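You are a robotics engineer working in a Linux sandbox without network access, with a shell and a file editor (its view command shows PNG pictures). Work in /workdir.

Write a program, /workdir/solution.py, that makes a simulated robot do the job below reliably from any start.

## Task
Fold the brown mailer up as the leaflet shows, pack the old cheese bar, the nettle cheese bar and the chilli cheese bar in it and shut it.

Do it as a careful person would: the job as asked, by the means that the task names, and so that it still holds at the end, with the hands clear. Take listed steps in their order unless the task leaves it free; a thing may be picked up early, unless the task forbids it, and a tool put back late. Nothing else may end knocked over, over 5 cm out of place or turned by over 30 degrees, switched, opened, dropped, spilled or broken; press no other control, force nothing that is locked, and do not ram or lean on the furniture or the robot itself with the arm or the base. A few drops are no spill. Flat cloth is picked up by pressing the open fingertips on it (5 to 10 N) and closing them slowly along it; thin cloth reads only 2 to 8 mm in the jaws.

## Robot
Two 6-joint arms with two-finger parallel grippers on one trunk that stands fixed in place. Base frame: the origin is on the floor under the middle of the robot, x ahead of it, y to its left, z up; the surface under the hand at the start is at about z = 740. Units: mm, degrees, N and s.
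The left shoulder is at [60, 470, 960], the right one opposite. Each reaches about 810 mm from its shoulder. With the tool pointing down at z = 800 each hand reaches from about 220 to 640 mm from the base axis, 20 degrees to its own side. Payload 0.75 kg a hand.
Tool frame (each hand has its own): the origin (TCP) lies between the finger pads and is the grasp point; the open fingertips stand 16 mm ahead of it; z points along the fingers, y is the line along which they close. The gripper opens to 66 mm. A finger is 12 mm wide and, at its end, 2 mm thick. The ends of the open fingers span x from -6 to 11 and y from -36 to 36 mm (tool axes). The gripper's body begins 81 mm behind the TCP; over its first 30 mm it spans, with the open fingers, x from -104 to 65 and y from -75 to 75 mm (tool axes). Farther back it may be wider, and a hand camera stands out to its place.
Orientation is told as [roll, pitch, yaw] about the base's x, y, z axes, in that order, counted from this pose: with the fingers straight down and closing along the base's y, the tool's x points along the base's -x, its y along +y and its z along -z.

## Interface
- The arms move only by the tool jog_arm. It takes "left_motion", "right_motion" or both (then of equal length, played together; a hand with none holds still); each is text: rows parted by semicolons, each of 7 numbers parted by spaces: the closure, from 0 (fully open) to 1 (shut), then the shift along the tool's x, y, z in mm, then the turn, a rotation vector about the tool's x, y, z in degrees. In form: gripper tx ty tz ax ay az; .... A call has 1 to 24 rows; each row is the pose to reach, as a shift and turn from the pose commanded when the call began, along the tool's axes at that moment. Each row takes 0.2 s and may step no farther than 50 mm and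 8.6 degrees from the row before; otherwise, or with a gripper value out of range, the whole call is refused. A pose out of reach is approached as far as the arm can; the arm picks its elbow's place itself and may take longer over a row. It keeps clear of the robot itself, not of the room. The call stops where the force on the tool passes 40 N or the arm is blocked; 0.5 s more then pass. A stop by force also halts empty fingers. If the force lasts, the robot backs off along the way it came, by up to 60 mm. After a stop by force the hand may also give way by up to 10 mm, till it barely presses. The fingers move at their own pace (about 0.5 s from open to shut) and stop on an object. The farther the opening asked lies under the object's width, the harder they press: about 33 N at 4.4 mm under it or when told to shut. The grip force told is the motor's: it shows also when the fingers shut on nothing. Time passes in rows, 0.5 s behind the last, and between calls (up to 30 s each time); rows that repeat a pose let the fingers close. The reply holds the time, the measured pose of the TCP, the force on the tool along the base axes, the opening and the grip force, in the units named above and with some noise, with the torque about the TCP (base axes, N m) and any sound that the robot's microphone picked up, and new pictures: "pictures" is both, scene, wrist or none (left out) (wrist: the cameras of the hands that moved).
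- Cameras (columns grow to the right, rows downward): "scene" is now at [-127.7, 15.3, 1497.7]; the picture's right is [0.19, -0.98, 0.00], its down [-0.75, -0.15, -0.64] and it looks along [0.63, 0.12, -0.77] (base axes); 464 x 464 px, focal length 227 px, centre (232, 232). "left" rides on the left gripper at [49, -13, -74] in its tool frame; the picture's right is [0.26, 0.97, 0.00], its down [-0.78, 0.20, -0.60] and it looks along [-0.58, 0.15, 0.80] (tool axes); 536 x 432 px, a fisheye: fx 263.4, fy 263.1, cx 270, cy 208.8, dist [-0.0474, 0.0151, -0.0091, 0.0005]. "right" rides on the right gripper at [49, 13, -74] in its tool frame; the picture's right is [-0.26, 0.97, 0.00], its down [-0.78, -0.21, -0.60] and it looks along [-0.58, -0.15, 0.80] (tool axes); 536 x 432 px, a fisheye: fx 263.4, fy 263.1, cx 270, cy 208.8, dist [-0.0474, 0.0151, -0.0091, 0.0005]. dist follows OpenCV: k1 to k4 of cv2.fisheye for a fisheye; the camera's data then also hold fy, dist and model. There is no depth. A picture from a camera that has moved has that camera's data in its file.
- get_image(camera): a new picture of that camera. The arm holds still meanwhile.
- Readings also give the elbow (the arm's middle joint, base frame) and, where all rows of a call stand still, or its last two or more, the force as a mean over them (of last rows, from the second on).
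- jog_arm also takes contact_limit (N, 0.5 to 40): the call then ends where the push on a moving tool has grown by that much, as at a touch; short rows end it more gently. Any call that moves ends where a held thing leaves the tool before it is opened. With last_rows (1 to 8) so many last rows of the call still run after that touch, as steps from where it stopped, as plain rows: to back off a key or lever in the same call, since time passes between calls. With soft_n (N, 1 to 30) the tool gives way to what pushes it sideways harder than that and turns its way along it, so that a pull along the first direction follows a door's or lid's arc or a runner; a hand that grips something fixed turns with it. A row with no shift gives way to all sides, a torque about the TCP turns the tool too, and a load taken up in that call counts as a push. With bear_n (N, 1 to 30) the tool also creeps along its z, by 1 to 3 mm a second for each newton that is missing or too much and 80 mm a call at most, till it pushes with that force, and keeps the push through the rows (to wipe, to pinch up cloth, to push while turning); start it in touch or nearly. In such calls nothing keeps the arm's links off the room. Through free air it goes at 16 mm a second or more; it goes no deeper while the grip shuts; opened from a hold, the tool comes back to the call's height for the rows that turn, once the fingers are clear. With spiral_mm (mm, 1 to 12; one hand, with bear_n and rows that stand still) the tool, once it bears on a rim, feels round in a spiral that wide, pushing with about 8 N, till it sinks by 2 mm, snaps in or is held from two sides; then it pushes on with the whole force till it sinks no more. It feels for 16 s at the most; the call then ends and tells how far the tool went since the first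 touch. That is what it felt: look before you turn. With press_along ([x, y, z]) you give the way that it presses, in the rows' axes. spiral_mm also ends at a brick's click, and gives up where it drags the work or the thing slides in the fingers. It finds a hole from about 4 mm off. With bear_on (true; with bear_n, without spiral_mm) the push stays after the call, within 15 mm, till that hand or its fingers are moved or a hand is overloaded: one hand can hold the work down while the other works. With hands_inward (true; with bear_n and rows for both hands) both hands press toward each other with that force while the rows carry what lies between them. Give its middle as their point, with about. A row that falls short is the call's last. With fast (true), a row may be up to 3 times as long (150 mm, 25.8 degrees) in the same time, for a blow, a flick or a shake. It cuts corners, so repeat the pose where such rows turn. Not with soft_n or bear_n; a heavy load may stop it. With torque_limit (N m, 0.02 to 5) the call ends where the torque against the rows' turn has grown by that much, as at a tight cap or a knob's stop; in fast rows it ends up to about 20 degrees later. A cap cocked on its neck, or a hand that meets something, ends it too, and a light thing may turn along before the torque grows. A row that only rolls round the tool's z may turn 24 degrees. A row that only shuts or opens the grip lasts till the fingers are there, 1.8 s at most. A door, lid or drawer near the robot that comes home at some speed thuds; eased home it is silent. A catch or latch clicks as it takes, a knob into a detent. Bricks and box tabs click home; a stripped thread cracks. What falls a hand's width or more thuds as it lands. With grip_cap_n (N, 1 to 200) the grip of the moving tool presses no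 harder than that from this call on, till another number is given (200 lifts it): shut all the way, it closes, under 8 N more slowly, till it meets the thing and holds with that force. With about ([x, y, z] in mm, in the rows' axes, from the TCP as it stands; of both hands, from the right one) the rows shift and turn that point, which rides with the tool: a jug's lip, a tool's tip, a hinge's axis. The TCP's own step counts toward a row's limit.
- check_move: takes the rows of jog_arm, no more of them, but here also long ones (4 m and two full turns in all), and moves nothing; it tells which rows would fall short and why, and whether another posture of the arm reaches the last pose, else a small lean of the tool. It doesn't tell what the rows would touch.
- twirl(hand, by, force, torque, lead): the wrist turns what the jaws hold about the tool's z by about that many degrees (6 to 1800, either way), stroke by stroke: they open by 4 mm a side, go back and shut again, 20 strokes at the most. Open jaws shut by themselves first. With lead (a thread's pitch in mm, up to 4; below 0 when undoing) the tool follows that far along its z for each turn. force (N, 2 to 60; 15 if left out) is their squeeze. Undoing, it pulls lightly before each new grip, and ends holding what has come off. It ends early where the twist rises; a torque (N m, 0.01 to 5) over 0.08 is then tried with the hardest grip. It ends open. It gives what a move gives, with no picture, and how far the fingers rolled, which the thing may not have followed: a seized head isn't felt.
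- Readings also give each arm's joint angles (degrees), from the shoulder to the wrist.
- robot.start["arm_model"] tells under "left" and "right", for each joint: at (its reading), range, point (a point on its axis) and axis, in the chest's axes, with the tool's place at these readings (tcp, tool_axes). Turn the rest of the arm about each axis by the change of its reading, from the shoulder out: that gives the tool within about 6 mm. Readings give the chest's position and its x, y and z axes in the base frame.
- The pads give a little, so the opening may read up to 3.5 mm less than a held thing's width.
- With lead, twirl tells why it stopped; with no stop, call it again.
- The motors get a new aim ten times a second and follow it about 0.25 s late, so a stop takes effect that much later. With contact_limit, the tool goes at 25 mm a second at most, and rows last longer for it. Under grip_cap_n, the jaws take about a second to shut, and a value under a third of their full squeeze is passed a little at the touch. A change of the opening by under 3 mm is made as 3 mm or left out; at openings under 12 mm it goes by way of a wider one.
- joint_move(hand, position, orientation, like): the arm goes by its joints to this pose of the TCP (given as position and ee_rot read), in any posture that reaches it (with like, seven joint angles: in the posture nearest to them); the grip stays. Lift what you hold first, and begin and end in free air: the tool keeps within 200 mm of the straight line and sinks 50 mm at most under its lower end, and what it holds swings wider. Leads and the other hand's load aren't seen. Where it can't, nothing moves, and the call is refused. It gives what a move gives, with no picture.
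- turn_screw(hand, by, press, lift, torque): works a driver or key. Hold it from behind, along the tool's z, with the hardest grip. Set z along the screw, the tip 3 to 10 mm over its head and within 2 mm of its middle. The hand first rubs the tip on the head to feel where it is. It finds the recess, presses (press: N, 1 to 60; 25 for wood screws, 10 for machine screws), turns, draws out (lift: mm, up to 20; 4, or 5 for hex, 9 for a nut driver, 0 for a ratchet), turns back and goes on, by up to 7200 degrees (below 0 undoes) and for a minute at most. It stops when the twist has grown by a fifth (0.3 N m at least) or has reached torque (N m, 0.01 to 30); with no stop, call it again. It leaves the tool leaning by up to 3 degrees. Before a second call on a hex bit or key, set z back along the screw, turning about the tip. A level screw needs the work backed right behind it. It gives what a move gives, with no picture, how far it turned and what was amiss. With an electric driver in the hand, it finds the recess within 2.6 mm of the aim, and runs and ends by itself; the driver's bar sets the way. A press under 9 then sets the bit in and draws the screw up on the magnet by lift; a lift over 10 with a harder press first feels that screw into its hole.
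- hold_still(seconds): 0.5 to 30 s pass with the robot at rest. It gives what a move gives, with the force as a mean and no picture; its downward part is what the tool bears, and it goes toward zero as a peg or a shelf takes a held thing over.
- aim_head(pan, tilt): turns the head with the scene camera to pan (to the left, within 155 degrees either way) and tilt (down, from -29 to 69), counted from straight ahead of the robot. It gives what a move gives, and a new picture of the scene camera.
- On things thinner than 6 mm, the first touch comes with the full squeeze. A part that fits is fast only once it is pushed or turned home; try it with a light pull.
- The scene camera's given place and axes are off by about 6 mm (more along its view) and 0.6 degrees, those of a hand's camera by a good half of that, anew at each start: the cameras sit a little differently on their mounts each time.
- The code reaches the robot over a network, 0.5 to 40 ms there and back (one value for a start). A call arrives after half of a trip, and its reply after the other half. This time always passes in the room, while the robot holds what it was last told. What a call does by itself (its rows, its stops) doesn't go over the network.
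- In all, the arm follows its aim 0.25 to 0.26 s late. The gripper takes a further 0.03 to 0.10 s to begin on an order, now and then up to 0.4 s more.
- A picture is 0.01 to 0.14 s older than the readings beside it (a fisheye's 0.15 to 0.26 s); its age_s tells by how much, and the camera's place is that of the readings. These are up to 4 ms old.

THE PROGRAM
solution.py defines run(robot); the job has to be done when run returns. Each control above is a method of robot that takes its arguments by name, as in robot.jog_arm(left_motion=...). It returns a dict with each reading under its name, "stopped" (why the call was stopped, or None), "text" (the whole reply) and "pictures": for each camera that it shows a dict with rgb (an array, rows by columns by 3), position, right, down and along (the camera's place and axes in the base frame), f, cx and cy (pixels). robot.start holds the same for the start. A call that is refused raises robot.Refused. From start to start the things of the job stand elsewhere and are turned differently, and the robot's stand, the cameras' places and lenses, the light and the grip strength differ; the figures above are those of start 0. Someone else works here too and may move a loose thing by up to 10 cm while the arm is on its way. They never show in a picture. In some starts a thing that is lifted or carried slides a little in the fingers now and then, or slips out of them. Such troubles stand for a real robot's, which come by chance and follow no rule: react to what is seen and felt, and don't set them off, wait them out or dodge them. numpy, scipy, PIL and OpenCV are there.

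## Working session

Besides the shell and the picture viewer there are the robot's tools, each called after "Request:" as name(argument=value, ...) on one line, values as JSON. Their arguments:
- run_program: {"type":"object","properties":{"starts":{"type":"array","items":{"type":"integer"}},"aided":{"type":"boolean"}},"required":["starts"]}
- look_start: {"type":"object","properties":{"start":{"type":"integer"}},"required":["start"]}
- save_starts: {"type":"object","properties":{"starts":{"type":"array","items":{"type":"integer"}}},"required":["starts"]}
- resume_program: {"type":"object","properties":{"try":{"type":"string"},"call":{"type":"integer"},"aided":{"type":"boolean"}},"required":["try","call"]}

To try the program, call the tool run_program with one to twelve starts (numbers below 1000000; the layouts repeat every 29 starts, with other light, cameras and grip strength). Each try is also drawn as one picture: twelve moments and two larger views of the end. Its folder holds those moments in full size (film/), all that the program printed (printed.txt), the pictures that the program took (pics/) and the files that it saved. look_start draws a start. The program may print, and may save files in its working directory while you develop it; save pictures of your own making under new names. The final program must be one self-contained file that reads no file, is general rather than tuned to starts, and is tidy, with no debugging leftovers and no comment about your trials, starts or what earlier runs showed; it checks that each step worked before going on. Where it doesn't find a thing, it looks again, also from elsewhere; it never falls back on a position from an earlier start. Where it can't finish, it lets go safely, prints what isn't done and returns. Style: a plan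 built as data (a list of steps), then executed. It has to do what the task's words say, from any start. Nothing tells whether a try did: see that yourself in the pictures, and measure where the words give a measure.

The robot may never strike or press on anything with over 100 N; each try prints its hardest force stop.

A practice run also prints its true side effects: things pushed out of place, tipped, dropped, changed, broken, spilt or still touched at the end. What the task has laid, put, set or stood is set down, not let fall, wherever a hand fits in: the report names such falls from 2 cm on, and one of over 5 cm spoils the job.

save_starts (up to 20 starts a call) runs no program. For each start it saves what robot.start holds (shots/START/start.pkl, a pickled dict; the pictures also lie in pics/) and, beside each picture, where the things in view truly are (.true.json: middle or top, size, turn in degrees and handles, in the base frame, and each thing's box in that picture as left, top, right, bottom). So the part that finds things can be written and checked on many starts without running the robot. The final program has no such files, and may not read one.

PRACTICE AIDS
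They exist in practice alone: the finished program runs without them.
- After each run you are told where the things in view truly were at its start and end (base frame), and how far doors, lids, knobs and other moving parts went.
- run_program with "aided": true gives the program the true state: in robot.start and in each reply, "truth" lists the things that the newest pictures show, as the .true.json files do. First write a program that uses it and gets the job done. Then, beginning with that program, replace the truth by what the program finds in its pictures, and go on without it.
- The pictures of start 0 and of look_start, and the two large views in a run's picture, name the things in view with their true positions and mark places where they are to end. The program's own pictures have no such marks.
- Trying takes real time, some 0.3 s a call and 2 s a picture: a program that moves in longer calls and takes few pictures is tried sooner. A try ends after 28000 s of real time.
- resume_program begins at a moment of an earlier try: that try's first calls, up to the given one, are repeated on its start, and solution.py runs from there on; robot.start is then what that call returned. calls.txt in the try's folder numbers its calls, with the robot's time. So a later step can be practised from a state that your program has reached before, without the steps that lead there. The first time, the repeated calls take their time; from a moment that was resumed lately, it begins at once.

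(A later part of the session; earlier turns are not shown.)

```bash
cd /workdir && cp -r src tmp/src_077 && wc -l src/* && cat b.sh && cat src/h_plan.py src/g_close.py
```

```text
   139 src/a_geom.py
   371 src/b_motion.py
   118 src/c_model.py
   355 src/d_vision.py
   172 src/d_world.py
    97 src/dev.py
   281 src/e_fold.py
   183 src/f_pack.py
   143 src/g_close.py
   164 src/h_plan.py
     8 src/x1.py
    10 src/x2.py
    13 src/x3.py
    12 src/x_res.py
  2066 total
#!/bin/bash
# b.sh exp.py -> solution.py
cd /workdir/src; cat a_geom.py b_motion.py c_model.py $(ls d_*.py e_*.py f_*.py g_*.py h_*.py 2>/dev/null) dev.py "$@" > ../solution.py


# ---------------------------------------------------------------- getting ready

# Where the hands come low over the table, from the bench: middle, length and width of each area.
LOW_PASSES = ((-10, 0, 100, 590), (-12, 0, 44, 816), (50, 302, 80, 24), (50, -302, 80, 24), (145, 235, 20, 20))


def find_things(rig):
    view = survey(rig)
    rig.scene.place = find_mailer(view, {})
    if Fit([view], rig.scene.place, {}, 15, {}, (0, 0)).refine((4, 2.5, 2)).match < 0.6:
        rig.scene.place = find_mailer(head_view(rig, head_picture(rig, 1)), {})
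    print('found', rig.scene.place, 'leaflet', rig.scene.leaflet.min(0, initial=999), rig.scene.leaflet.max(0, initial=-999))


def all_found(rig):
    return rig.scene.place is not None and len(rig.scene.bars) == len(BAR_COLOURS)


def get_bearings(rig):
    find_things(rig)
    if not all_found(rig):
        raise Trouble('not all things are in sight')
    learn_arms(rig)


def first_place(rig):
    """Where the flat blank has to lie for the near hand to reach its back ear."""
    return vec(np.clip(rig.scene.leaflet[:, 0].min(initial=700) - 315, 285, 300), 70 * rig.side, 8 * rig.side)


def workspace(rig):
    """Points that the blank or the fingers will pass over while the box is made up."""
    first, bench = first_place(rig), BENCH * (1, rig.side, 1)
    route = slide_route(rig.scene.place, first)
    places = [place for here, there in zip(route, route[1:]) for place in np.linspace(here, there, 5)]
    parts = [Scene(place).mailer_points() for place in places]
    parts += [Scene(place, {'back': 90}).mailer_points() for place in np.linspace(first, bench, 4)]
    for x, y, length, width in LOW_PASSES:
        parts.append(placed(lifted(spread(rectangle(length, width)) + (x, y * rig.side), 0), bench))
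    return np.concatenate(parts)


def bars_in_the_way(rig):
    busy = cKDTree(workspace(rig)[:, :2])
    return [name for name, bar in rig.scene.bars.items() if busy.query(placed(BAR_POINTS, bar)[:, :2])[0].min() < 14]


def lay_out(rig):
    """Choose the hand that raises the back wall, clear the bars out of the way and slide the blank within its reach."""
    def effort(side):
        rig.use(rig.scene.place, side)
        return 150 * len(bars_in_the_way(rig)) + np.linalg.norm((first_place(rig) - rig.scene.place) * (1, 1, 2))

    survey(rig)
    look(rig)
    rig.lead = min((1, -1), key=effort)
    for _ in range(6):
        rig.use(rig.scene.place, rig.lead)
        names, busy = bars_in_the_way(rig), workspace(rig)
        if not names:
            return slide(rig, first_place(rig))
        move_bar(rig, max(names, key=lambda name: plan_grasp(rig, name, ANY_TURNS) is not None), busy)
        look(rig)
    raise Trouble('there is no room for the bars')


def laid_out(rig):
    rig.use(rig.scene.place, rig.lead)
    look(rig)
    return np.abs((rig.scene.place - first_place(rig)) * (1, 1, 2.5)).max() < 15


# ---------------------------------------------------------------- the plan

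@dataclass
class Step:
    name: str
    action: object
    check: object       # looks whether the action has done what it should
    side: int = 0       # of the near hand; 0 leaves it to the layout
    tries: int = 3


def creases(limits):
    """A check that some creases are bent within their limits."""
    def check(rig):
        look(rig)
        return all(low <= rig.angles[name] <= high for name, (low, high) in limits.items())
    return check


def build_plan():
    sides = {1: 'left', -1: 'right'}
    ears = {('front ear', 1): (72, 105), ('back ear', 1): (72, 105)}
    return [
        Step('find the things and learn where the hands are', get_bearings, lambda rig: rig.learnt),
        Step('lay the blank out', lay_out, laid_out, tries=4),
        Step('raise the back wall', raise_back, creases({'back': (79, 100)})),
        Step('raise the front wall', raise_front, creases({'front': (79, 100)})),
        *(Step(f'fold the {sides[side]} ears in', fold_ears, creases(ears), side) for side in (1, -1)),
        Step('stand the walls upright', stand_walls, creases({'front': (80, 95), 'back': (80, 95)}), -1),
        *(Step(f'roll the {sides[side]} side wall in', roll_side, side_holds, side) for side in (-1, 1)),
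        *(Step(f'pack the {name} cheese bar', partial(pack, name=name), partial(is_packed, name=name), tries=4) for name in SLOTS),
        *(Step(f"bend the lid's {sides[side]} wing and its tuck", bend_flaps, creases({('wing', 1): (79, 104), 'tuck': (45, 100)}), side)
          for side in (1, -1)),
        Step('bend the tuck square', squeeze_tuck, creases({'tuck': (78, 105)}), 1),
        Step('tuck the lid in', tuck_in, creases({'lid': (62, 100), 'tuck': (75, 125)}), 1),
        Step('press the lid home', press_lid, creases({'lid': (82, 100)}), 1),
    ]


def back_off(rig):
    """Lay a held bar back, let go of everything else and take the hands away along their fingers, then up."""
    def put_back(hand):
        if hand.load and holds_bar(rig, hand):
            rig.move([Way(by=(0, 0, max(85 - rig.tip(hand)[2], 0)), speed=50)], carrying=True)
            lay_down(rig, hand.load, hand.load.place)

    def let_go(hand):
        hand.load = None
        rig.move([Way(gap=min(hand.aim.gap + 20, OPEN), push=(0, 0, 0), time=0.8)], grip_cap_n=200)

    def withdraw(hand):
        rig.move([Way(by=-45 * rig.axes.T @ hand.aim.tool[:, 2], speed=50)])

    def rise(hand):
        rig.move([Way(by=(0, 0, 45))])

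    for side, stage in itertools.product((1, -1), (put_back, let_go, withdraw, rise)):
        rig.use((0, 0, 0), side)
        try:
            stage(rig.near)
        except (Trouble, rig.robot.Refused):
            rig.near.settle(rig.reply)


def attempt(rig, step, work):
    """Run the action or the check of a step, and get clear if it runs into trouble."""
    rig.use((0, 0, 0) if rig.scene.place is None else rig.scene.place, step.side or rig.lead)
    try:
        return work(rig)
    except (Trouble, rig.robot.Refused) as trouble:
        print(f'{step.name}: {trouble}')
        back_off(rig)


def carry_out(rig, step):
    for _ in range(step.tries):
        mark(rig, step)
        attempt(rig, step, step.action)
        if attempt(rig, step, step.check):
            return True
    return False


def run(robot):
    rig, plan = Rig(robot, Scene()), build_plan()
    while plan and carry_out(rig, plan[0]):
        plan.pop(0)
    for side in (1, -1):
        attempt(rig, Step('clear the hands', None, None), partial(park, side=side))
    print('not done: ' + '; '.join(step.name for step in plan) if plan else 'done')


# ---------------------------------------------------------------- the lid

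LID_TOP = 62.2      # over the table, when it is shut


def hold_side(rig):
    """Grip the far side wall with the far hand."""
    turn = leaning(180, 15, 180)
    spot = vec(-37, -100, 42)
    ways = [Way(at=spot + (-8, 0, 30), gap=34, time=0.6), Way(at=spot), Way(gap=9, grip=0, time=1.0), Way(push=(0, 0, -8))]
    rig.jump(rig.far, Way(at=spot + (-20, -20, 50), turn=turn, finger=0), ways)
    rig.move(far=ways)


def let_side_go(rig):
    rig.move(far=[Way(gap=34, push=(0, 0, 0), time=0.6), Way(time=0.4), Way(by=(-12, 0, 40)), Way(by=(-5, -150, 40), speed=150)])


def crease(rig, flap, spot, axes, angle, dwell):
    """Grip a flap of the lid by its faces and roll it round its crease, which leaves the lid upright."""
    def roll(bend, out=0):
        angles = {**rig.angles, flap: bend}
        angles['lid'] = angles.get('lid', 0) + bend / 30
        turn = folded(angles)[flap][0] @ axes
        return Way(at=on(flap, angles, *spot) - out * turn[:, 2], turn=turn, finger=0)

    start, rest = rig.angles.get(flap, 0), 0.58 * angle - 4
    bend = [roll(step) for step in np.linspace(start, angle, 6)]
    rig.jump(rig.near, roll(start, 60), bend)
    rig.expect({flap: rest})
    rig.move([Way(gap=46, time=0.6), bend[0], Way(gap=CARD, grip=0, time=1.0), Way()])
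    say(rig, 'clamp')
    rig.move(bend[1:] + [Way(time=dwell)])
    say(rig, 'bent')
    rig.move([roll((angle + rest) / 2), roll(rest), Way(gap=36, time=0.6), roll(rest, 55)])
    say(rig, 'off')


def bend_flaps(rig):
    """Bend the near wing in, and the tuck too if it is still straight, while the far hand holds the box."""
    hold_side(rig)
    if rig.angles['tuck'] < 45:
        crease(rig, 'tuck', (TUCK_X + 20, 66), aimed(vec(-cos(65), -sin(65), 0), vec(sin(65), -cos(65), 0)), 112, 3)
    if rig.angles['wing', 1] < 30:
        crease(rig, ('wing', 1), (175, WING_Y + 22), aimed(vec(-cos(64), -sin(64), 0), vec(-1, 0, 0)), 82, 0.4)
    if rig.angles['wing', 1] < 79:
        squeeze_wing(rig, 152)
    let_side_go(rig)


def squeeze_wing(rig, over):
    """Take the wing on round its crease with the front finger, the other one backing the lid."""
    turn = leaning(90, 62, -90)

    def poke(wing, force=0):
        angles = {**rig.angles, ('wing', 1): wing}
        at = on(('wing', 1), angles, 172, WING_Y + 36, -1)
        axes, shift = folded(angles)['lid']
        gap = min((at - shift) @ axes[:, 2] + np.interp(wing, (90, 120), (14, 0)), OPEN) if wing > 60 else 50
        return Way(at=at + (np.interp(wing, (50, 80, 110), (0, -5, 0)), 0, 0), turn=turn, finger=-1, gap=gap, push=(0, -force, 0), speed=50)

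    start = poke(rig.angles['wing', 1] - 12)
    ways = [poke(wing, np.interp(wing, (50, 90, 150), (0, 3, 2))) for wing in np.linspace(55, over, 6)]
    rig.jump(rig.near, Way(at=start.at + (0, 50, 15), turn=turn, finger=-1), ways)
    rig.expect({('wing', 1): 92})
    rig.move([Way(gap=50, time=0.6), start] + ways)
    say(rig, 'over')
    rig.wait(8)
    rig.move([poke(wing) for wing in (130, 110, 90, 75)] + [Way(by=(0, 70, 30))])
    say(rig, 'off')


def over_lid(tilt):
    return rot(0, tilt, 0) @ leaning(90, 25, 90)


def wedge(rig, lid, tuck, reach, force, slack=0):
    """The way point with the front fingertip on the tuck and the other one behind the lid."""
    angles = {**rig.angles, 'lid': lid, 'tuck': tuck}
    turn = over_lid(-lid / 3)
    front = on('tuck', angles, TUCK_X + reach, 20, -0.5)
    axes, shift = folded(angles)['lid']
    gap = (front - shift) @ axes[:, 2] / (turn[:, 1] @ axes[:, 2]) + slack
    return Way(at=front, turn=turn, finger=1, gap=min(gap, OPEN), push=(0, 0, -force), speed=35)


def enter_wedge(rig, ways, then):
    """Come down astride the crease between the lid and the tuck."""
    rig.jump(rig.far, Way(at=(0, -250, 145), finger=0))
    rig.jump(rig.near, Way(at=ways[0].at + (0, 20, 40), turn=ways[0].turn, finger=1), ways + then)
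    rig.move([Way(gap=ways[0].gap, time=0.6)] + ways)
    say(rig, 'in')
    if np.linalg.norm(rig.miss(rig.near)) > 14:
        raise Trouble('the fingers have caught on the lid')


def squeeze_tuck(rig):
    """Bend the tuck on till it stays square to the lid."""
    lid = rig.angles['lid']
    over = [wedge(rig, lid, 122, 36, 4, 6), wedge(rig, lid, 135, 36, 4), wedge(rig, lid, 152, 36, 4)]
    rig.expect({'tuck': 90, 'lid': lid})
    enter_wedge(rig, [wedge(rig, lid + 2, 65, 36, 0, 28), wedge(rig, lid + 1, 90, 36, 2, 28), wedge(rig, lid, 110, 36, 4, 22)], over)
    rig.move(over)
    say(rig, 'over')
    rig.wait(8)
    rig.move([wedge(rig, lid, 125, 36, 0, 14), wedge(rig, lid, 100, 36, 0, 28), Way(by=(0, 10, 45)), Way(by=(0, 120, 0), speed=150)])
    say(rig, 'off')


def tuck_in(rig):
    """Take the lid down with the back finger while the front one steers the tuck into the box."""
    def rock(z, tilt, gap, force):
        return Way(at=(-10, 20, z), turn=over_lid(tilt), finger=-1, gap=gap, push=(0, 0, -force), time=1.0)

    start = np.clip(rig.angles['lid'], 0, 58)
    carry = [wedge(rig, lid, 116, 29, 2.5) for lid in (start, 20, 40, 55, 65, 73) if lid >= start]
    down = [rock(76, -9, 50, 3), rock(69, 1, 64, 5), rock(LID_TOP, 7, OPEN, 9)]       # the front finger stays above the wall
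    rig.expect({'lid': 90, 'tuck': 90})
    enter_wedge(rig, [wedge(rig, start, 88, 29, 0, 28), wedge(rig, start, 112, 29, 2, 18)], carry + down)
    for way in carry + down:
        rig.move([way]); say(rig, 'l')
    rig.wait(3)
    say(rig, 'pressed')
    rig.move([Way(push=(0, 0, 0), time=0.6), Way(by=(0, 0, 25), speed=25), Way(by=(0, 150, 60), speed=150)])
    say(rig, 'off')


def press_lid(rig):
    """Press the lid home with the shut fingers."""
    spot = vec(-24, 10, LID_TOP)
    above = spot + (0, 0, 18 + 85 * cos(min(rig.angles['lid'], 90)) / sin(rig.angles['lid']))
    rig.jump(rig.near, Way(at=above + (0, 20, 20), turn=leaning(90, 15, 90), finger=0), [Way(at=spot)])
    rig.expect({'lid': 90, 'tuck': 90})
    rig.move([Way(at=above, gap=0, time=0.8), Way(at=spot, push=(0, 0, -5), speed=20)])
    rig.move([Way(push=(0, 0, -16), time=0.6)])
    rig.wait(8)
    say(rig, 'pressed')
    rig.move([Way(push=(0, 0, 0), time=0.6), Way(by=(0, 0, 25), speed=25), Way(by=(0, 150, 60), speed=150)])
    say(rig, 'off')
```

```bash
cd /workdir && cat src/a_geom.py src/b_motion.py
```

```text
"""Fold a flat mailer blank into a box, pack three cheese bars in it and shut it.

Units are mm, degrees, N and s.  The mailer's frame has its origin on the table under the middle of
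the floor panel, X toward the lid and Y to the left.  Steps are written for the left hand ("near")
working on the left side with the right hand ("far") helping, and are mirrored for the other side.
"""
import itertools
import re
from dataclasses import dataclass, field, replace
from functools import partial

import cv2
import numpy as np
from scipy.ndimage import map_coordinates
from scipy.optimize import least_squares
from scipy.spatial import cKDTree
from scipy.spatial.transform import Rotation


class Trouble(Exception):
    """A step did not go as it should."""


# ---------------------------------------------------------------- geometry

def vec(*values):
    return np.array(values, float)


def unit(v):
    return np.asarray(v, float) / np.linalg.norm(v)


def cos(angle):
    return np.cos(np.radians(angle))


def sin(angle):
    return np.sin(np.radians(angle))


def wrap(angle, period=360):
    return (angle + period / 2) % period - period / 2


def rot(x, y, z):
    """The matrix of a rotation vector."""
    return cv2.Rodrigues(np.radians(vec(x, y, z)))[0]


def rotvec(matrix):
    return Rotation.from_matrix(matrix).as_rotvec(degrees=True)


def halfway(a, b):
    """The pose midway between two poses."""
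    return (a[0] + b[0]) / 2, a[1] @ rot(*rotvec(a[1].T @ b[1]) / 2)


def aimed(z, x):
    """Tool axes with the fingers along z and the tool's x as near to x as it can be."""
    z = unit(z)
    x = unit(x - z * np.dot(x, z))
    return np.column_stack([x, np.cross(z, x), z])


DOWN = np.diag([-1.0, 1.0, -1.0])


def leaning(toward, by, yaw=0):
    """Tool axes: pointing down and yawed, then with the wrist leant toward an azimuth."""
    return rot(-by * sin(toward), by * cos(toward), 0) @ rot(0, 0, yaw) @ DOWN


# ---------------------------------------------------------------- arm kinematics

SHOULDER = {1: vec(60, 470, 960), -1: vec(60, -470, 960)}
UPPER_ARM, FOREARM, HAND, ELBOW_BEND = 305.85, 300.0, 199.7, 11.227
JOINT_LOW = vec(-175, -104, -1, 2, -175, -105, -175)
JOINT_HIGH = vec(175, 70, 1, 178, 175, 126, 175)
JOINT_STIFFNESS = vec(70, 255, np.inf, 235, 85, 88, 12)     # N m per radian
JOINT_PLAY = vec(0.14, 0.63, 0, 0.45, 0.3, 0.3, 0.2)        # how far friction holds a joint back


def chain(side, q):
    """The TCP, the tool's axes, and each joint's axis and a point on it."""
    turret = rot(0, 0, -side * q[0])
    elbow = SHOULDER[side] + UPPER_ARM * (turret @ rot(0, q[1] + ELBOW_BEND, 0))[:, 2]
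    forearm = turret @ rot(0, q[1] + q[3], 0)
    wrist = elbow + FOREARM * forearm[:, 2]
    rolled = forearm @ rot(0, 0, -side * q[4])
    tool = rolled @ rot(0, q[5], 0) @ rot(0, 0, -side * q[6])
    axes = np.array([-side * turret[:, 2], turret[:, 1], np.zeros(3), turret[:, 1],
                     -side * forearm[:, 2], rolled[:, 1], -side * tool[:, 2]])
    points = np.array([SHOULDER[side]] * 3 + [elbow] + [wrist] * 3)
    return wrist + HAND * tool[:, 2], tool, axes, points


def postures(side, tcp, tool):
    """Both sets of joint angles for a pose (wrist bent either way); none if it is out of reach."""
    span = tcp - HAND * tool[:, 2] - SHOULDER[side]
    length = np.linalg.norm(span)
    if length > UPPER_ARM + FOREARM - 0.5:
        return []
    turret = np.degrees(np.arctan2(span[1], span[0]))
    elbow = np.degrees(np.arccos((length ** 2 - UPPER_ARM ** 2 - FOREARM ** 2) / (2 * UPPER_ARM * FOREARM)))
    lift = np.degrees(np.arctan2(np.hypot(*span[:2]), span[2])
                      - np.arccos((UPPER_ARM ** 2 + length ** 2 - FOREARM ** 2) / (2 * UPPER_ARM * length)))
    forearm = rot(0, 0, turret) @ rot(0, lift + elbow, 0)
    a, b, c = Rotation.from_matrix(forearm.T @ tool).as_euler('ZYZ', degrees=True)
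    arm = [-side * turret, lift - ELBOW_BEND, 0, elbow + ELBOW_BEND]
    return [vec(*arm, -side * a, b, -side * c), vec(*arm, wrap(180 - side * a), -b, wrap(180 - side * c))]


def nearest(options, q):
    return min(options, key=lambda option: np.abs(wrap(option - q)).sum())


def room(q):
    """How far the joints stay from their limits."""
    return np.delete(np.minimum(q - JOINT_LOW, JOINT_HIGH - q), 2).min()


def deflection(side, q, tip, push):
    """How far the joints give under the arm's weight and while the fingertip pushes with a force."""
    tcp, tool, axes, points = chain(side, q)
    drop = np.cross(axes, tcp - points)[:, 2] / 1000
    weight = vec(0, 0.15, 0, 0.35, 0, 0, 0) - vec(0, 1.9, 0, 0, 3.5, 1.3, 0) * drop
    torque = np.cross(axes, tcp + tool @ tip - points) @ push / 1000
    return weight - np.degrees(torque / JOINT_STIFFNESS)


def compliance(side, q):
    """How far the fingertips give for each newton along each axis."""
    tcp, tool, axes, points = chain(side, q)
    levers = np.cross(axes, tcp + 16 * tool[:, 2] - points)
    return levers.T @ (levers / JOINT_STIFFNESS[:, None]) / 1000


# ---------------------------------------------------------------- moving the hands

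TABLE = 740.0
OPEN = 66.0
ROW_TIME = 0.2
SAFE_READING = 31.0         # of force; the robot stops at 40 N
LEG = 45.0                  # a longer move by the joints may stray from the straight way
ASIDE = (12, -22, 0, 135)   # shoulder and elbow angles at which the wrist has room to turn over
MOUNT = {side: (vec(48.6, -side * 12.9, -73.9), rot(0, 0, side * 165.2) @ rot(0, 36.64, 0) @ rot(0, 0, -90)) for side in (1, -1)}

# An arm's errors: shift and turn of its shoulder, offsets of its six joints, shift and tilt of its tool.
USUAL_ERRORS = vec(0, 0, 2.5, 0, 0.5, 0, 0, 0, 0, 0, 0, 0, -0.85, 0.25, -0.4, 0, 0)
ERROR_DOUBTS = vec(3, 3, 3, 0.7, 0.7, 0.7, 1, 1, 1, 3, 3, 5, 0.7, 0.7, 0.7, 0.3, 0.3)


def fingertip(finger, gap):
    """The end of the finger on the tool's +y or -y side (0: between them), in tool axes."""
    return vec(4.5, finger * gap / 2, 16)


BODY = np.array([((-25, -75, -100), (25, 75, -81)), ((-45, -35, -140), (35, 35, -81)), ((-28, -28, -230), (28, 28, -140)),
                 ((-110, -21, -135), (-45, 21, -92)), ((25, -28, -105), (65, 28, -70))], float)
FINGER = np.array([((-4, 0, 3), (12, 8, 16)), ((-11, 0, -14), (15, 16, 3)), ((-23, 0, -81), (22, 27, -14))], float)
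LOAD = np.array([((-45, -23, -14), (55, 23, 38))], float)


def clearance(tcp, tool, gap, points, loaded=False):
    """How far a hand stays from some points, and its body from the table."""
    finger = FINGER + (0, gap / 2, 0)
    twin = np.sort(finger * (1, -1, 1), axis=1)
    boxes = np.concatenate([BODY, finger, twin] + [LOAD] * loaded)
    local = (points - tcp) @ tool
    local = local[np.abs(local - (0, 0, -90)).max(1) < 190, None]
    apart = np.linalg.norm(np.maximum(np.maximum(boxes[:, 0] - local, local - boxes[:, 1]), 0), axis=2).min(initial=50)
    return min(apart, tcp[2] - TABLE + (BODY * tool[2]).min(1).sum(1).min())


def outline_points(tcp, tool):
    """Points on a hand, for the other one to keep away from."""
    grid = np.stack(np.meshgrid(*[np.linspace(0, 1, 4)] * 3), -1).reshape(-1, 3)
    boxes = np.concatenate([BODY, [((-15, -50, -81), (15, 50, 16))]])
    return tcp + (boxes[:, None, 0] + grid * (boxes[:, None, 1] - boxes[:, None, 0])).reshape(-1, 3) @ tool.T


@dataclass
class Way:
    """A way point of one fingertip.  What is left out stays as it is."""
    at: object = None       # where the fingertip goes
    by: object = None       # or how far it shifts
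    turn: object = None     # the tool's axes
    finger: object = None   # which fingertip is meant
    gap: object = None      # the opening of the fingers
    grip: object = None     # the opening asked for, where a held thing keeps them from it
    push: object = None     # the force that the fingertip is to exert
    place: object = None    # the frame's place, where the mailer is being slid along
    speed: float = 80.0
    time: float = ROW_TIME


@dataclass
class Aim:
    """What a hand is trying to do, in base axes."""
    tcp: np.ndarray
    tool: np.ndarray
    finger: int = 0
    gap: float = OPEN
    grip: float = OPEN
    push: np.ndarray = field(default_factory=lambda: np.zeros(3))

    @property
    def tip(self):
        return self.tcp + self.tool @ fingertip(self.finger, self.gap)


class Hand:
    """One arm, with what is known of its errors."""

    def __init__(self, name, reply):
        self.name = name
        self.side = 1 if name == 'left' else -1
        self.errors, self.mount = USUAL_ERRORS, MOUNT[self.side]
        self.load = None        # the grasp by which it holds a bar
        self.settle(reply)

    def true_pose(self, q, errors=None):
        """Where the tool really is at these joint readings."""
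        e = self.errors if errors is None else errors
        tcp, tool = chain(self.side, q + np.insert(e[6:12], 2, 0))[:2]
        base, shoulder = rot(*e[3:6]), SHOULDER[self.side]
        return shoulder + e[:3] + base @ (tcp + tool @ e[12:15] - shoulder), base @ tool @ rot(*e[15:17], 0)

    def camera(self, q, errors=None):
        """Where the hand's camera really is at these joint readings."""
        tcp, tool = self.true_pose(q, errors)
        return tcp + tool @ self.mount[0], tool @ self.mount[1]

    def readings_in(self, picture):
        """The joint readings at which a picture was taken."""
        position, axes = camera_pose(picture)
        tool = axes @ MOUNT[self.side][1].T
        return nearest(postures(self.side, position - tool @ MOUNT[self.side][0], tool), picture.get('like', self.q))

    def readings_for(self, tcp, tool):
        """The joint readings at which the tool really has this pose."""
        e = self.errors
        base, shoulder = rot(*e[3:6]), SHOULDER[self.side]
        tool = base.T @ tool @ rot(*e[15:17], 0).T
        tcp = shoulder + base.T @ (tcp - e[:3] - shoulder) - tool @ e[12:15]
        return [wrap(q - np.insert(e[6:12], 2, 0)) for q in postures(self.side, tcp, tool)]

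    def joints(self, reply):
        """The joint readings of a reply, made exact with the finer reading of the pose."""
        rough = vec(*reply[self.name + '_joint angles'])
        tool = Rotation.from_euler('xyz', reply[self.name + '_ee_rot'], degrees=True).as_matrix() @ DOWN
        exact = nearest(postures(self.side, vec(*reply[self.name + '_position']), tool) or [rough], rough)
        return exact if np.abs(exact - rough).max() < 1 else rough

    def settle(self, reply):
        """Take the measured pose as the commanded one, as the robot does after a stop."""
        self.q = self.joints(reply)
        self.slack = np.zeros(7)
        self.command = chain(self.side, self.q)[:2]
        gap = float(np.clip(reply[self.name + '_opening'], 0, OPEN))
        self.aim = Aim(*self.true_pose(self.q), gap=gap, grip=0 if self.load else gap)

    def follow(self, aim):
        """The pose to command next so that the soft arm ends up where it is aimed."""
        options = self.readings_for(aim.tcp, aim.tool)
        if not options:
            raise Trouble(f'the {self.name} hand cannot reach')
        q = nearest(options, self.q)
        if room(q) < 0 or np.abs(q - self.q).max() > 120:
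            raise Trouble(f'the {self.name} arm would meet a joint limit')
        self.slack = np.clip(self.slack + (q - self.q) / 0.1, -1, 1)
        self.q, self.aim = q, aim
        give = deflection(self.side, q, fingertip(aim.finger, aim.gap), aim.push)
        return chain(self.side, q - give + JOINT_PLAY * self.slack)[:2]

    def spell(self, rows):
        """The text of a motion through these openings and poses, the last of which is then the commanded one."""
        tcp, tool = self.command
        self.command = rows[-1][1:]
        numbers = [(1 - grip / OPEN, *tool.T @ (p - tcp), *rotvec(tool.T @ r)) for grip, p, r in rows]
        return ';'.join(' '.join(f'{x:.3f}' for x in row) for row in numbers)


class Rig:
    """Both hands, moved in a frame on the table that may be mirrored."""

    def __init__(self, robot, scene):
        self.robot, self.scene = robot, scene
        self.reply = robot.start
        self.hands = {1: Hand('left', self.reply), -1: Hand('right', self.reply)}
        self.head = np.zeros(3), np.eye(3)      # how the head's camera sits off its told place
        self.learnt = False                     # whether the arms' errors are known
        self.lead = 1                           # the side of the hand that raises the walls
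        self.sounds = []
        self.use((0, 0, 0), 1)

    def use(self, place, side):
        """Work in the frame at (x, y, yaw), with the hand of that side as the near one."""
        self.side = side
        self.mirror = np.diag([1.0, side, 1.0])
        self.origin, self.axes = self.frame(place)
        self.near, self.far = self.hands[side], self.hands[-side]

    @property
    def angles(self):
        """The creases' angles, with the near side's panels named as the left ones."""
        return {self.flap(name): self.scene.angles.get(name, 0) for name in PANELS}

    def flap(self, name):
        return name if isinstance(name, str) else (name[0], name[1] * self.side)

    def expect(self, angles):
        """Note the angles that the next motion should leave some creases at."""
        for name, angle in angles.items():
            if self.flap(name) not in self.scene.fixed:
                self.scene.before.setdefault(self.flap(name), self.scene.angles.get(self.flap(name), 0))
                self.scene.angles[self.flap(name)] = angle

    def fix(self, angles):
        """Note that some creases are locked at these angles from now on."""
        for name, angle in angles.items():
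            self.scene.before.pop(self.flap(name), None)
            self.scene.angles[self.flap(name)] = angle
            self.scene.fixed.add(self.flap(name))

    def frame(self, place):
        return vec(place[0], place[1], TABLE), rot(0, 0, place[2]) @ self.mirror

    def target(self, aim, way):
        """The aim that a way point sets, coming from the given one."""
        origin, axes = (self.origin, self.axes) if way.place is None else self.frame(way.place)
        finger = aim.finger if way.finger is None else way.finger * self.side
        tool = aim.tool if way.turn is None else axes @ way.turn @ self.mirror
        gap = aim.gap if way.gap is None else way.gap
        grip = way.grip if way.grip is not None else aim.grip if way.gap is None else gap
        push = aim.push if way.push is None else axes @ way.push
        tip = aim.tcp + aim.tool @ fingertip(finger, aim.gap) if way.at is None else origin + axes @ way.at
        if way.by is not None:
            tip = tip + axes @ way.by
        return Aim(tip - tool @ fingertip(finger, gap), tool, finger, gap, grip, push)

    def path(self, aim, ways):
        """The aims, one a row, that lead through the way points."""
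        aims = []
        for way in ways:
            end = self.target(aim, way)
            start = aim.tcp + aim.tool @ fingertip(end.finger, aim.gap)
            turn = rotvec(aim.tool.T @ end.tool)
            time = max(way.time, np.linalg.norm(turn) / 33,
                       np.linalg.norm(end.tip - start) / way.speed + np.linalg.norm(end.push - aim.push) / 60)
            for t in np.linspace(0, 1, int(np.ceil(time / ROW_TIME - 1e-6)) + 1)[1:]:
                tool = aim.tool @ rot(*turn * t)
                gap = aim.gap + t * (end.gap - aim.gap)
                tcp = start + t * (end.tip - start) - tool @ fingertip(end.finger, gap)
                aims.append(Aim(tcp, tool, end.finger, gap, aim.grip + t * (end.grip - aim.grip),
                                aim.push + t * (end.push - aim.push)))
            aim = end
        return aims

    def hear(self, reply):
        self.reply = reply
        if reply.get('heard'):
            self.sounds.append(str(reply['heard']))
        return reply

    def move(self, near=(), far=(), carrying=False, **options):
        """Take the hands through their way points at the same time."""
        paths = {hand: self.path(hand.aim, ways) for hand, ways in ((self.near, near), (self.far, far)) if ways}
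        count = max(map(len, paths.values()))
        rows = {hand: [(aim.grip, *hand.follow(aim)) for aim in aims + aims[-1:] * (count - len(aims))]
                for hand, aims in paths.items()}
        first = 0
        while first < count:
            motions = {hand.name + '_motion': hand.spell(rows[hand][first:first + 24]) for hand in rows}
            stop = self.hear(self.robot.jog_arm(**motions, **options))['stopped']
            if not stop:
                first += 24
            elif 'left the tool' in stop and not carrying:      # a flap has slid along the fingers
                first += int(re.search(r'row (\d+)', stop)[1])
                for hand in rows:
                    hand.command = chain(hand.side, hand.joints(self.reply))[:2]
                    rows[hand][first:first] = [(rows[hand][first - 1][0], *halfway(hand.command, rows[hand][first - 1][1:])),
                                               rows[hand][first - 1]]
                count += 2
            else:
                for hand in rows:
                    hand.settle(self.reply)
                raise Trouble(stop)

    def press(self, hand, force):
        """Feel with a light push where the surface under a fingertip is, then press on it; stay under the robot's force stop."""
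        role = 'near' if hand is self.near else 'far'
        self.move(**{role: [Way(push=(0, 0, -10)), Way(time=0.4)]})
        rise = np.clip(self.tip(hand)[2] - (hand.aim.tip[2] - TABLE), -5, 5)
        spare = SAFE_READING - np.linalg.norm(self.reply[hand.name + '_wrist_force']) + 1.5 * rise
        self.move(**{role: [Way(by=(0, 0, rise), push=(0, 0, -min(force, 10 + spare)), time=0.4)]})

    def insist(self, most=10):
        """Push harder where the near fingertip is held back from its aim, up to a force."""
        hand = self.near
        for _ in range(3):
            miss = self.miss(hand)
            if np.linalg.norm(miss) < 1.5:
                break
            push = hand.aim.push + 0.9 * np.linalg.solve(compliance(hand.side, hand.q), self.axes @ miss)
            self.move([Way(push=self.axes.T @ push * min(1, most / np.linalg.norm(push)), time=0.4)])

    def jump(self, hand, way, then=()):
        """Go through free air by the joints, in the posture that best suits the way points to come."""
        aim = self.target(hand.aim, way)
        aim.gap, aim.grip, aim.push = hand.aim.gap, hand.aim.grip, np.zeros(3)
        q = self.posture(hand, [aim] + self.path(aim, then))
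        if q is None:
            raise Trouble(f'the {hand.name} hand cannot reach')
        for stop in self.route(hand, q):
            for leg in np.linspace(hand.q, stop, 2 + int(np.abs(stop - hand.q).max() / LEG))[1:]:
                self.swing(hand, leg)
        hand.aim = aim

    def obstacles(self, hand, but=None):
        other = self.hands[-hand.side].aim
        return np.concatenate([self.scene.points(but), outline_points(other.tcp, other.tool)])

    def route(self, hand, goal):
        """Joint readings to pass through so that the hand reaches the goal without touching anything."""
        points = self.obstacles(hand)

        def free(q):
            return clearance(*hand.true_pose(q), hand.aim.gap, points, bool(hand.load))

        def shifted(q, *shift):
            tcp, tool = hand.true_pose(q)
            options = hand.readings_for(tcp + shift, tool)
            moved = nearest(options, q) if options else q
            return moved if room(moved) > 2 else q

        def least(stops):
            legs = zip([hand.q] + stops, stops)
            return min(free(q) for a, b in legs for q in np.linspace(a, b, 3 + int(np.abs(b - a).max() / 4))[1:-1])

        turning_over = goal[5] * hand.q[5] < 0 and np.abs(goal - hand.q).max() > 20
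        aside = vec(*ASIDE, (goal[4] + hand.q[4]) / 2, np.sign(goal[5]) * 8 if turning_over else goal[5], (goal[6] + hand.q[6]) / 2)
        shifts = [None] + [(x, hand.side * y, z) for x, y, z in ((0, 0, 60), (-20, 90, 40), (-30, 40, 150), (-60, 170, 120))]
        choices = sorted(itertools.product(range(len(shifts)), range(len(shifts)), (1,) if turning_over else (0, 1)),
                         key=lambda choice: choice[0] + choice[1] + 3 * choice[2])
        wanted, best = min(20, free(hand.q), free(goal)) - 2, (-np.inf, None)
        for first, last, detour in choices:
            stops = [shifted(hand.q, *shifts[first])] if first else []
            stops += [aside] * detour + ([shifted(goal, *shifts[last])] if last else []) + [goal]
            best = max(best, (least(stops), stops), key=lambda rated: rated[0])
            if best[0] >= wanted:
                break
        return best[1]

    def swing(self, hand, q, splits=3):
        """Go straight to these joint readings, in shorter legs if the robot asks for that."""
        goal = q - deflection(hand.side, q, np.zeros(3), np.zeros(3))
        tcp, tool = chain(hand.side, goal)[:2]
        angles = Rotation.from_matrix(tool @ DOWN).as_euler('xyz', degrees=True)
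        try:
            self.hear(self.robot.joint_move(hand=hand.name, position=tcp.tolist(), orientation=angles.tolist(),
                                            like=goal.tolist()))
        except self.robot.Refused as refusal:
            if not splits:
                raise Trouble(f'the {hand.name} arm found no way: {refusal}')
            self.swing(hand, (hand.q + q) / 2, splits - 1)
            return self.swing(hand, q, splits - 1)
        if self.reply['stopped']:
            hand.settle(self.reply)
            raise Trouble(self.reply['stopped'])
        hand.q, hand.command, hand.slack = q, (tcp, tool), np.zeros(7)
        hand.aim = Aim(*hand.true_pose(q), gap=hand.aim.gap, grip=hand.aim.grip)

    @staticmethod
    def stretch(hand, aim):
        """How far the wrist is from the shoulder."""
        return np.linalg.norm(aim.tcp - HAND * aim.tool[:, 2] - SHOULDER[hand.side])

    @staticmethod
    def posture(hand, aims):
        """Joint readings for the first aim from which all of them can be followed, or None."""
        options = [hand.readings_for(aim.tcp, aim.tool) for aim in aims]
        if not all(options):
            return None
        for start in options[0]:
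            track = [start]
            for choice in options[1:]:
                track.append(track[-1] + wrap(nearest(choice, track[-1]) - track[-1]))
            if min(map(room, track)) > 3:
                return start
        return None

    def wait(self, seconds):
        self.hear(self.robot.hold_still(seconds=seconds))

    def opening(self, hand):
        return self.reply[hand.name + '_opening']

    def tip(self, hand):
        """Where the fingertip that is being moved has got to."""
        tcp, tool = hand.true_pose(hand.joints(self.reply))
        return self.axes.T @ (tcp + tool @ fingertip(hand.aim.finger, self.opening(hand)) - self.origin)

    def miss(self, hand):
        """The way from that fingertip to its aim."""
        return self.axes.T @ (hand.aim.tip - self.origin) - self.tip(hand)
```

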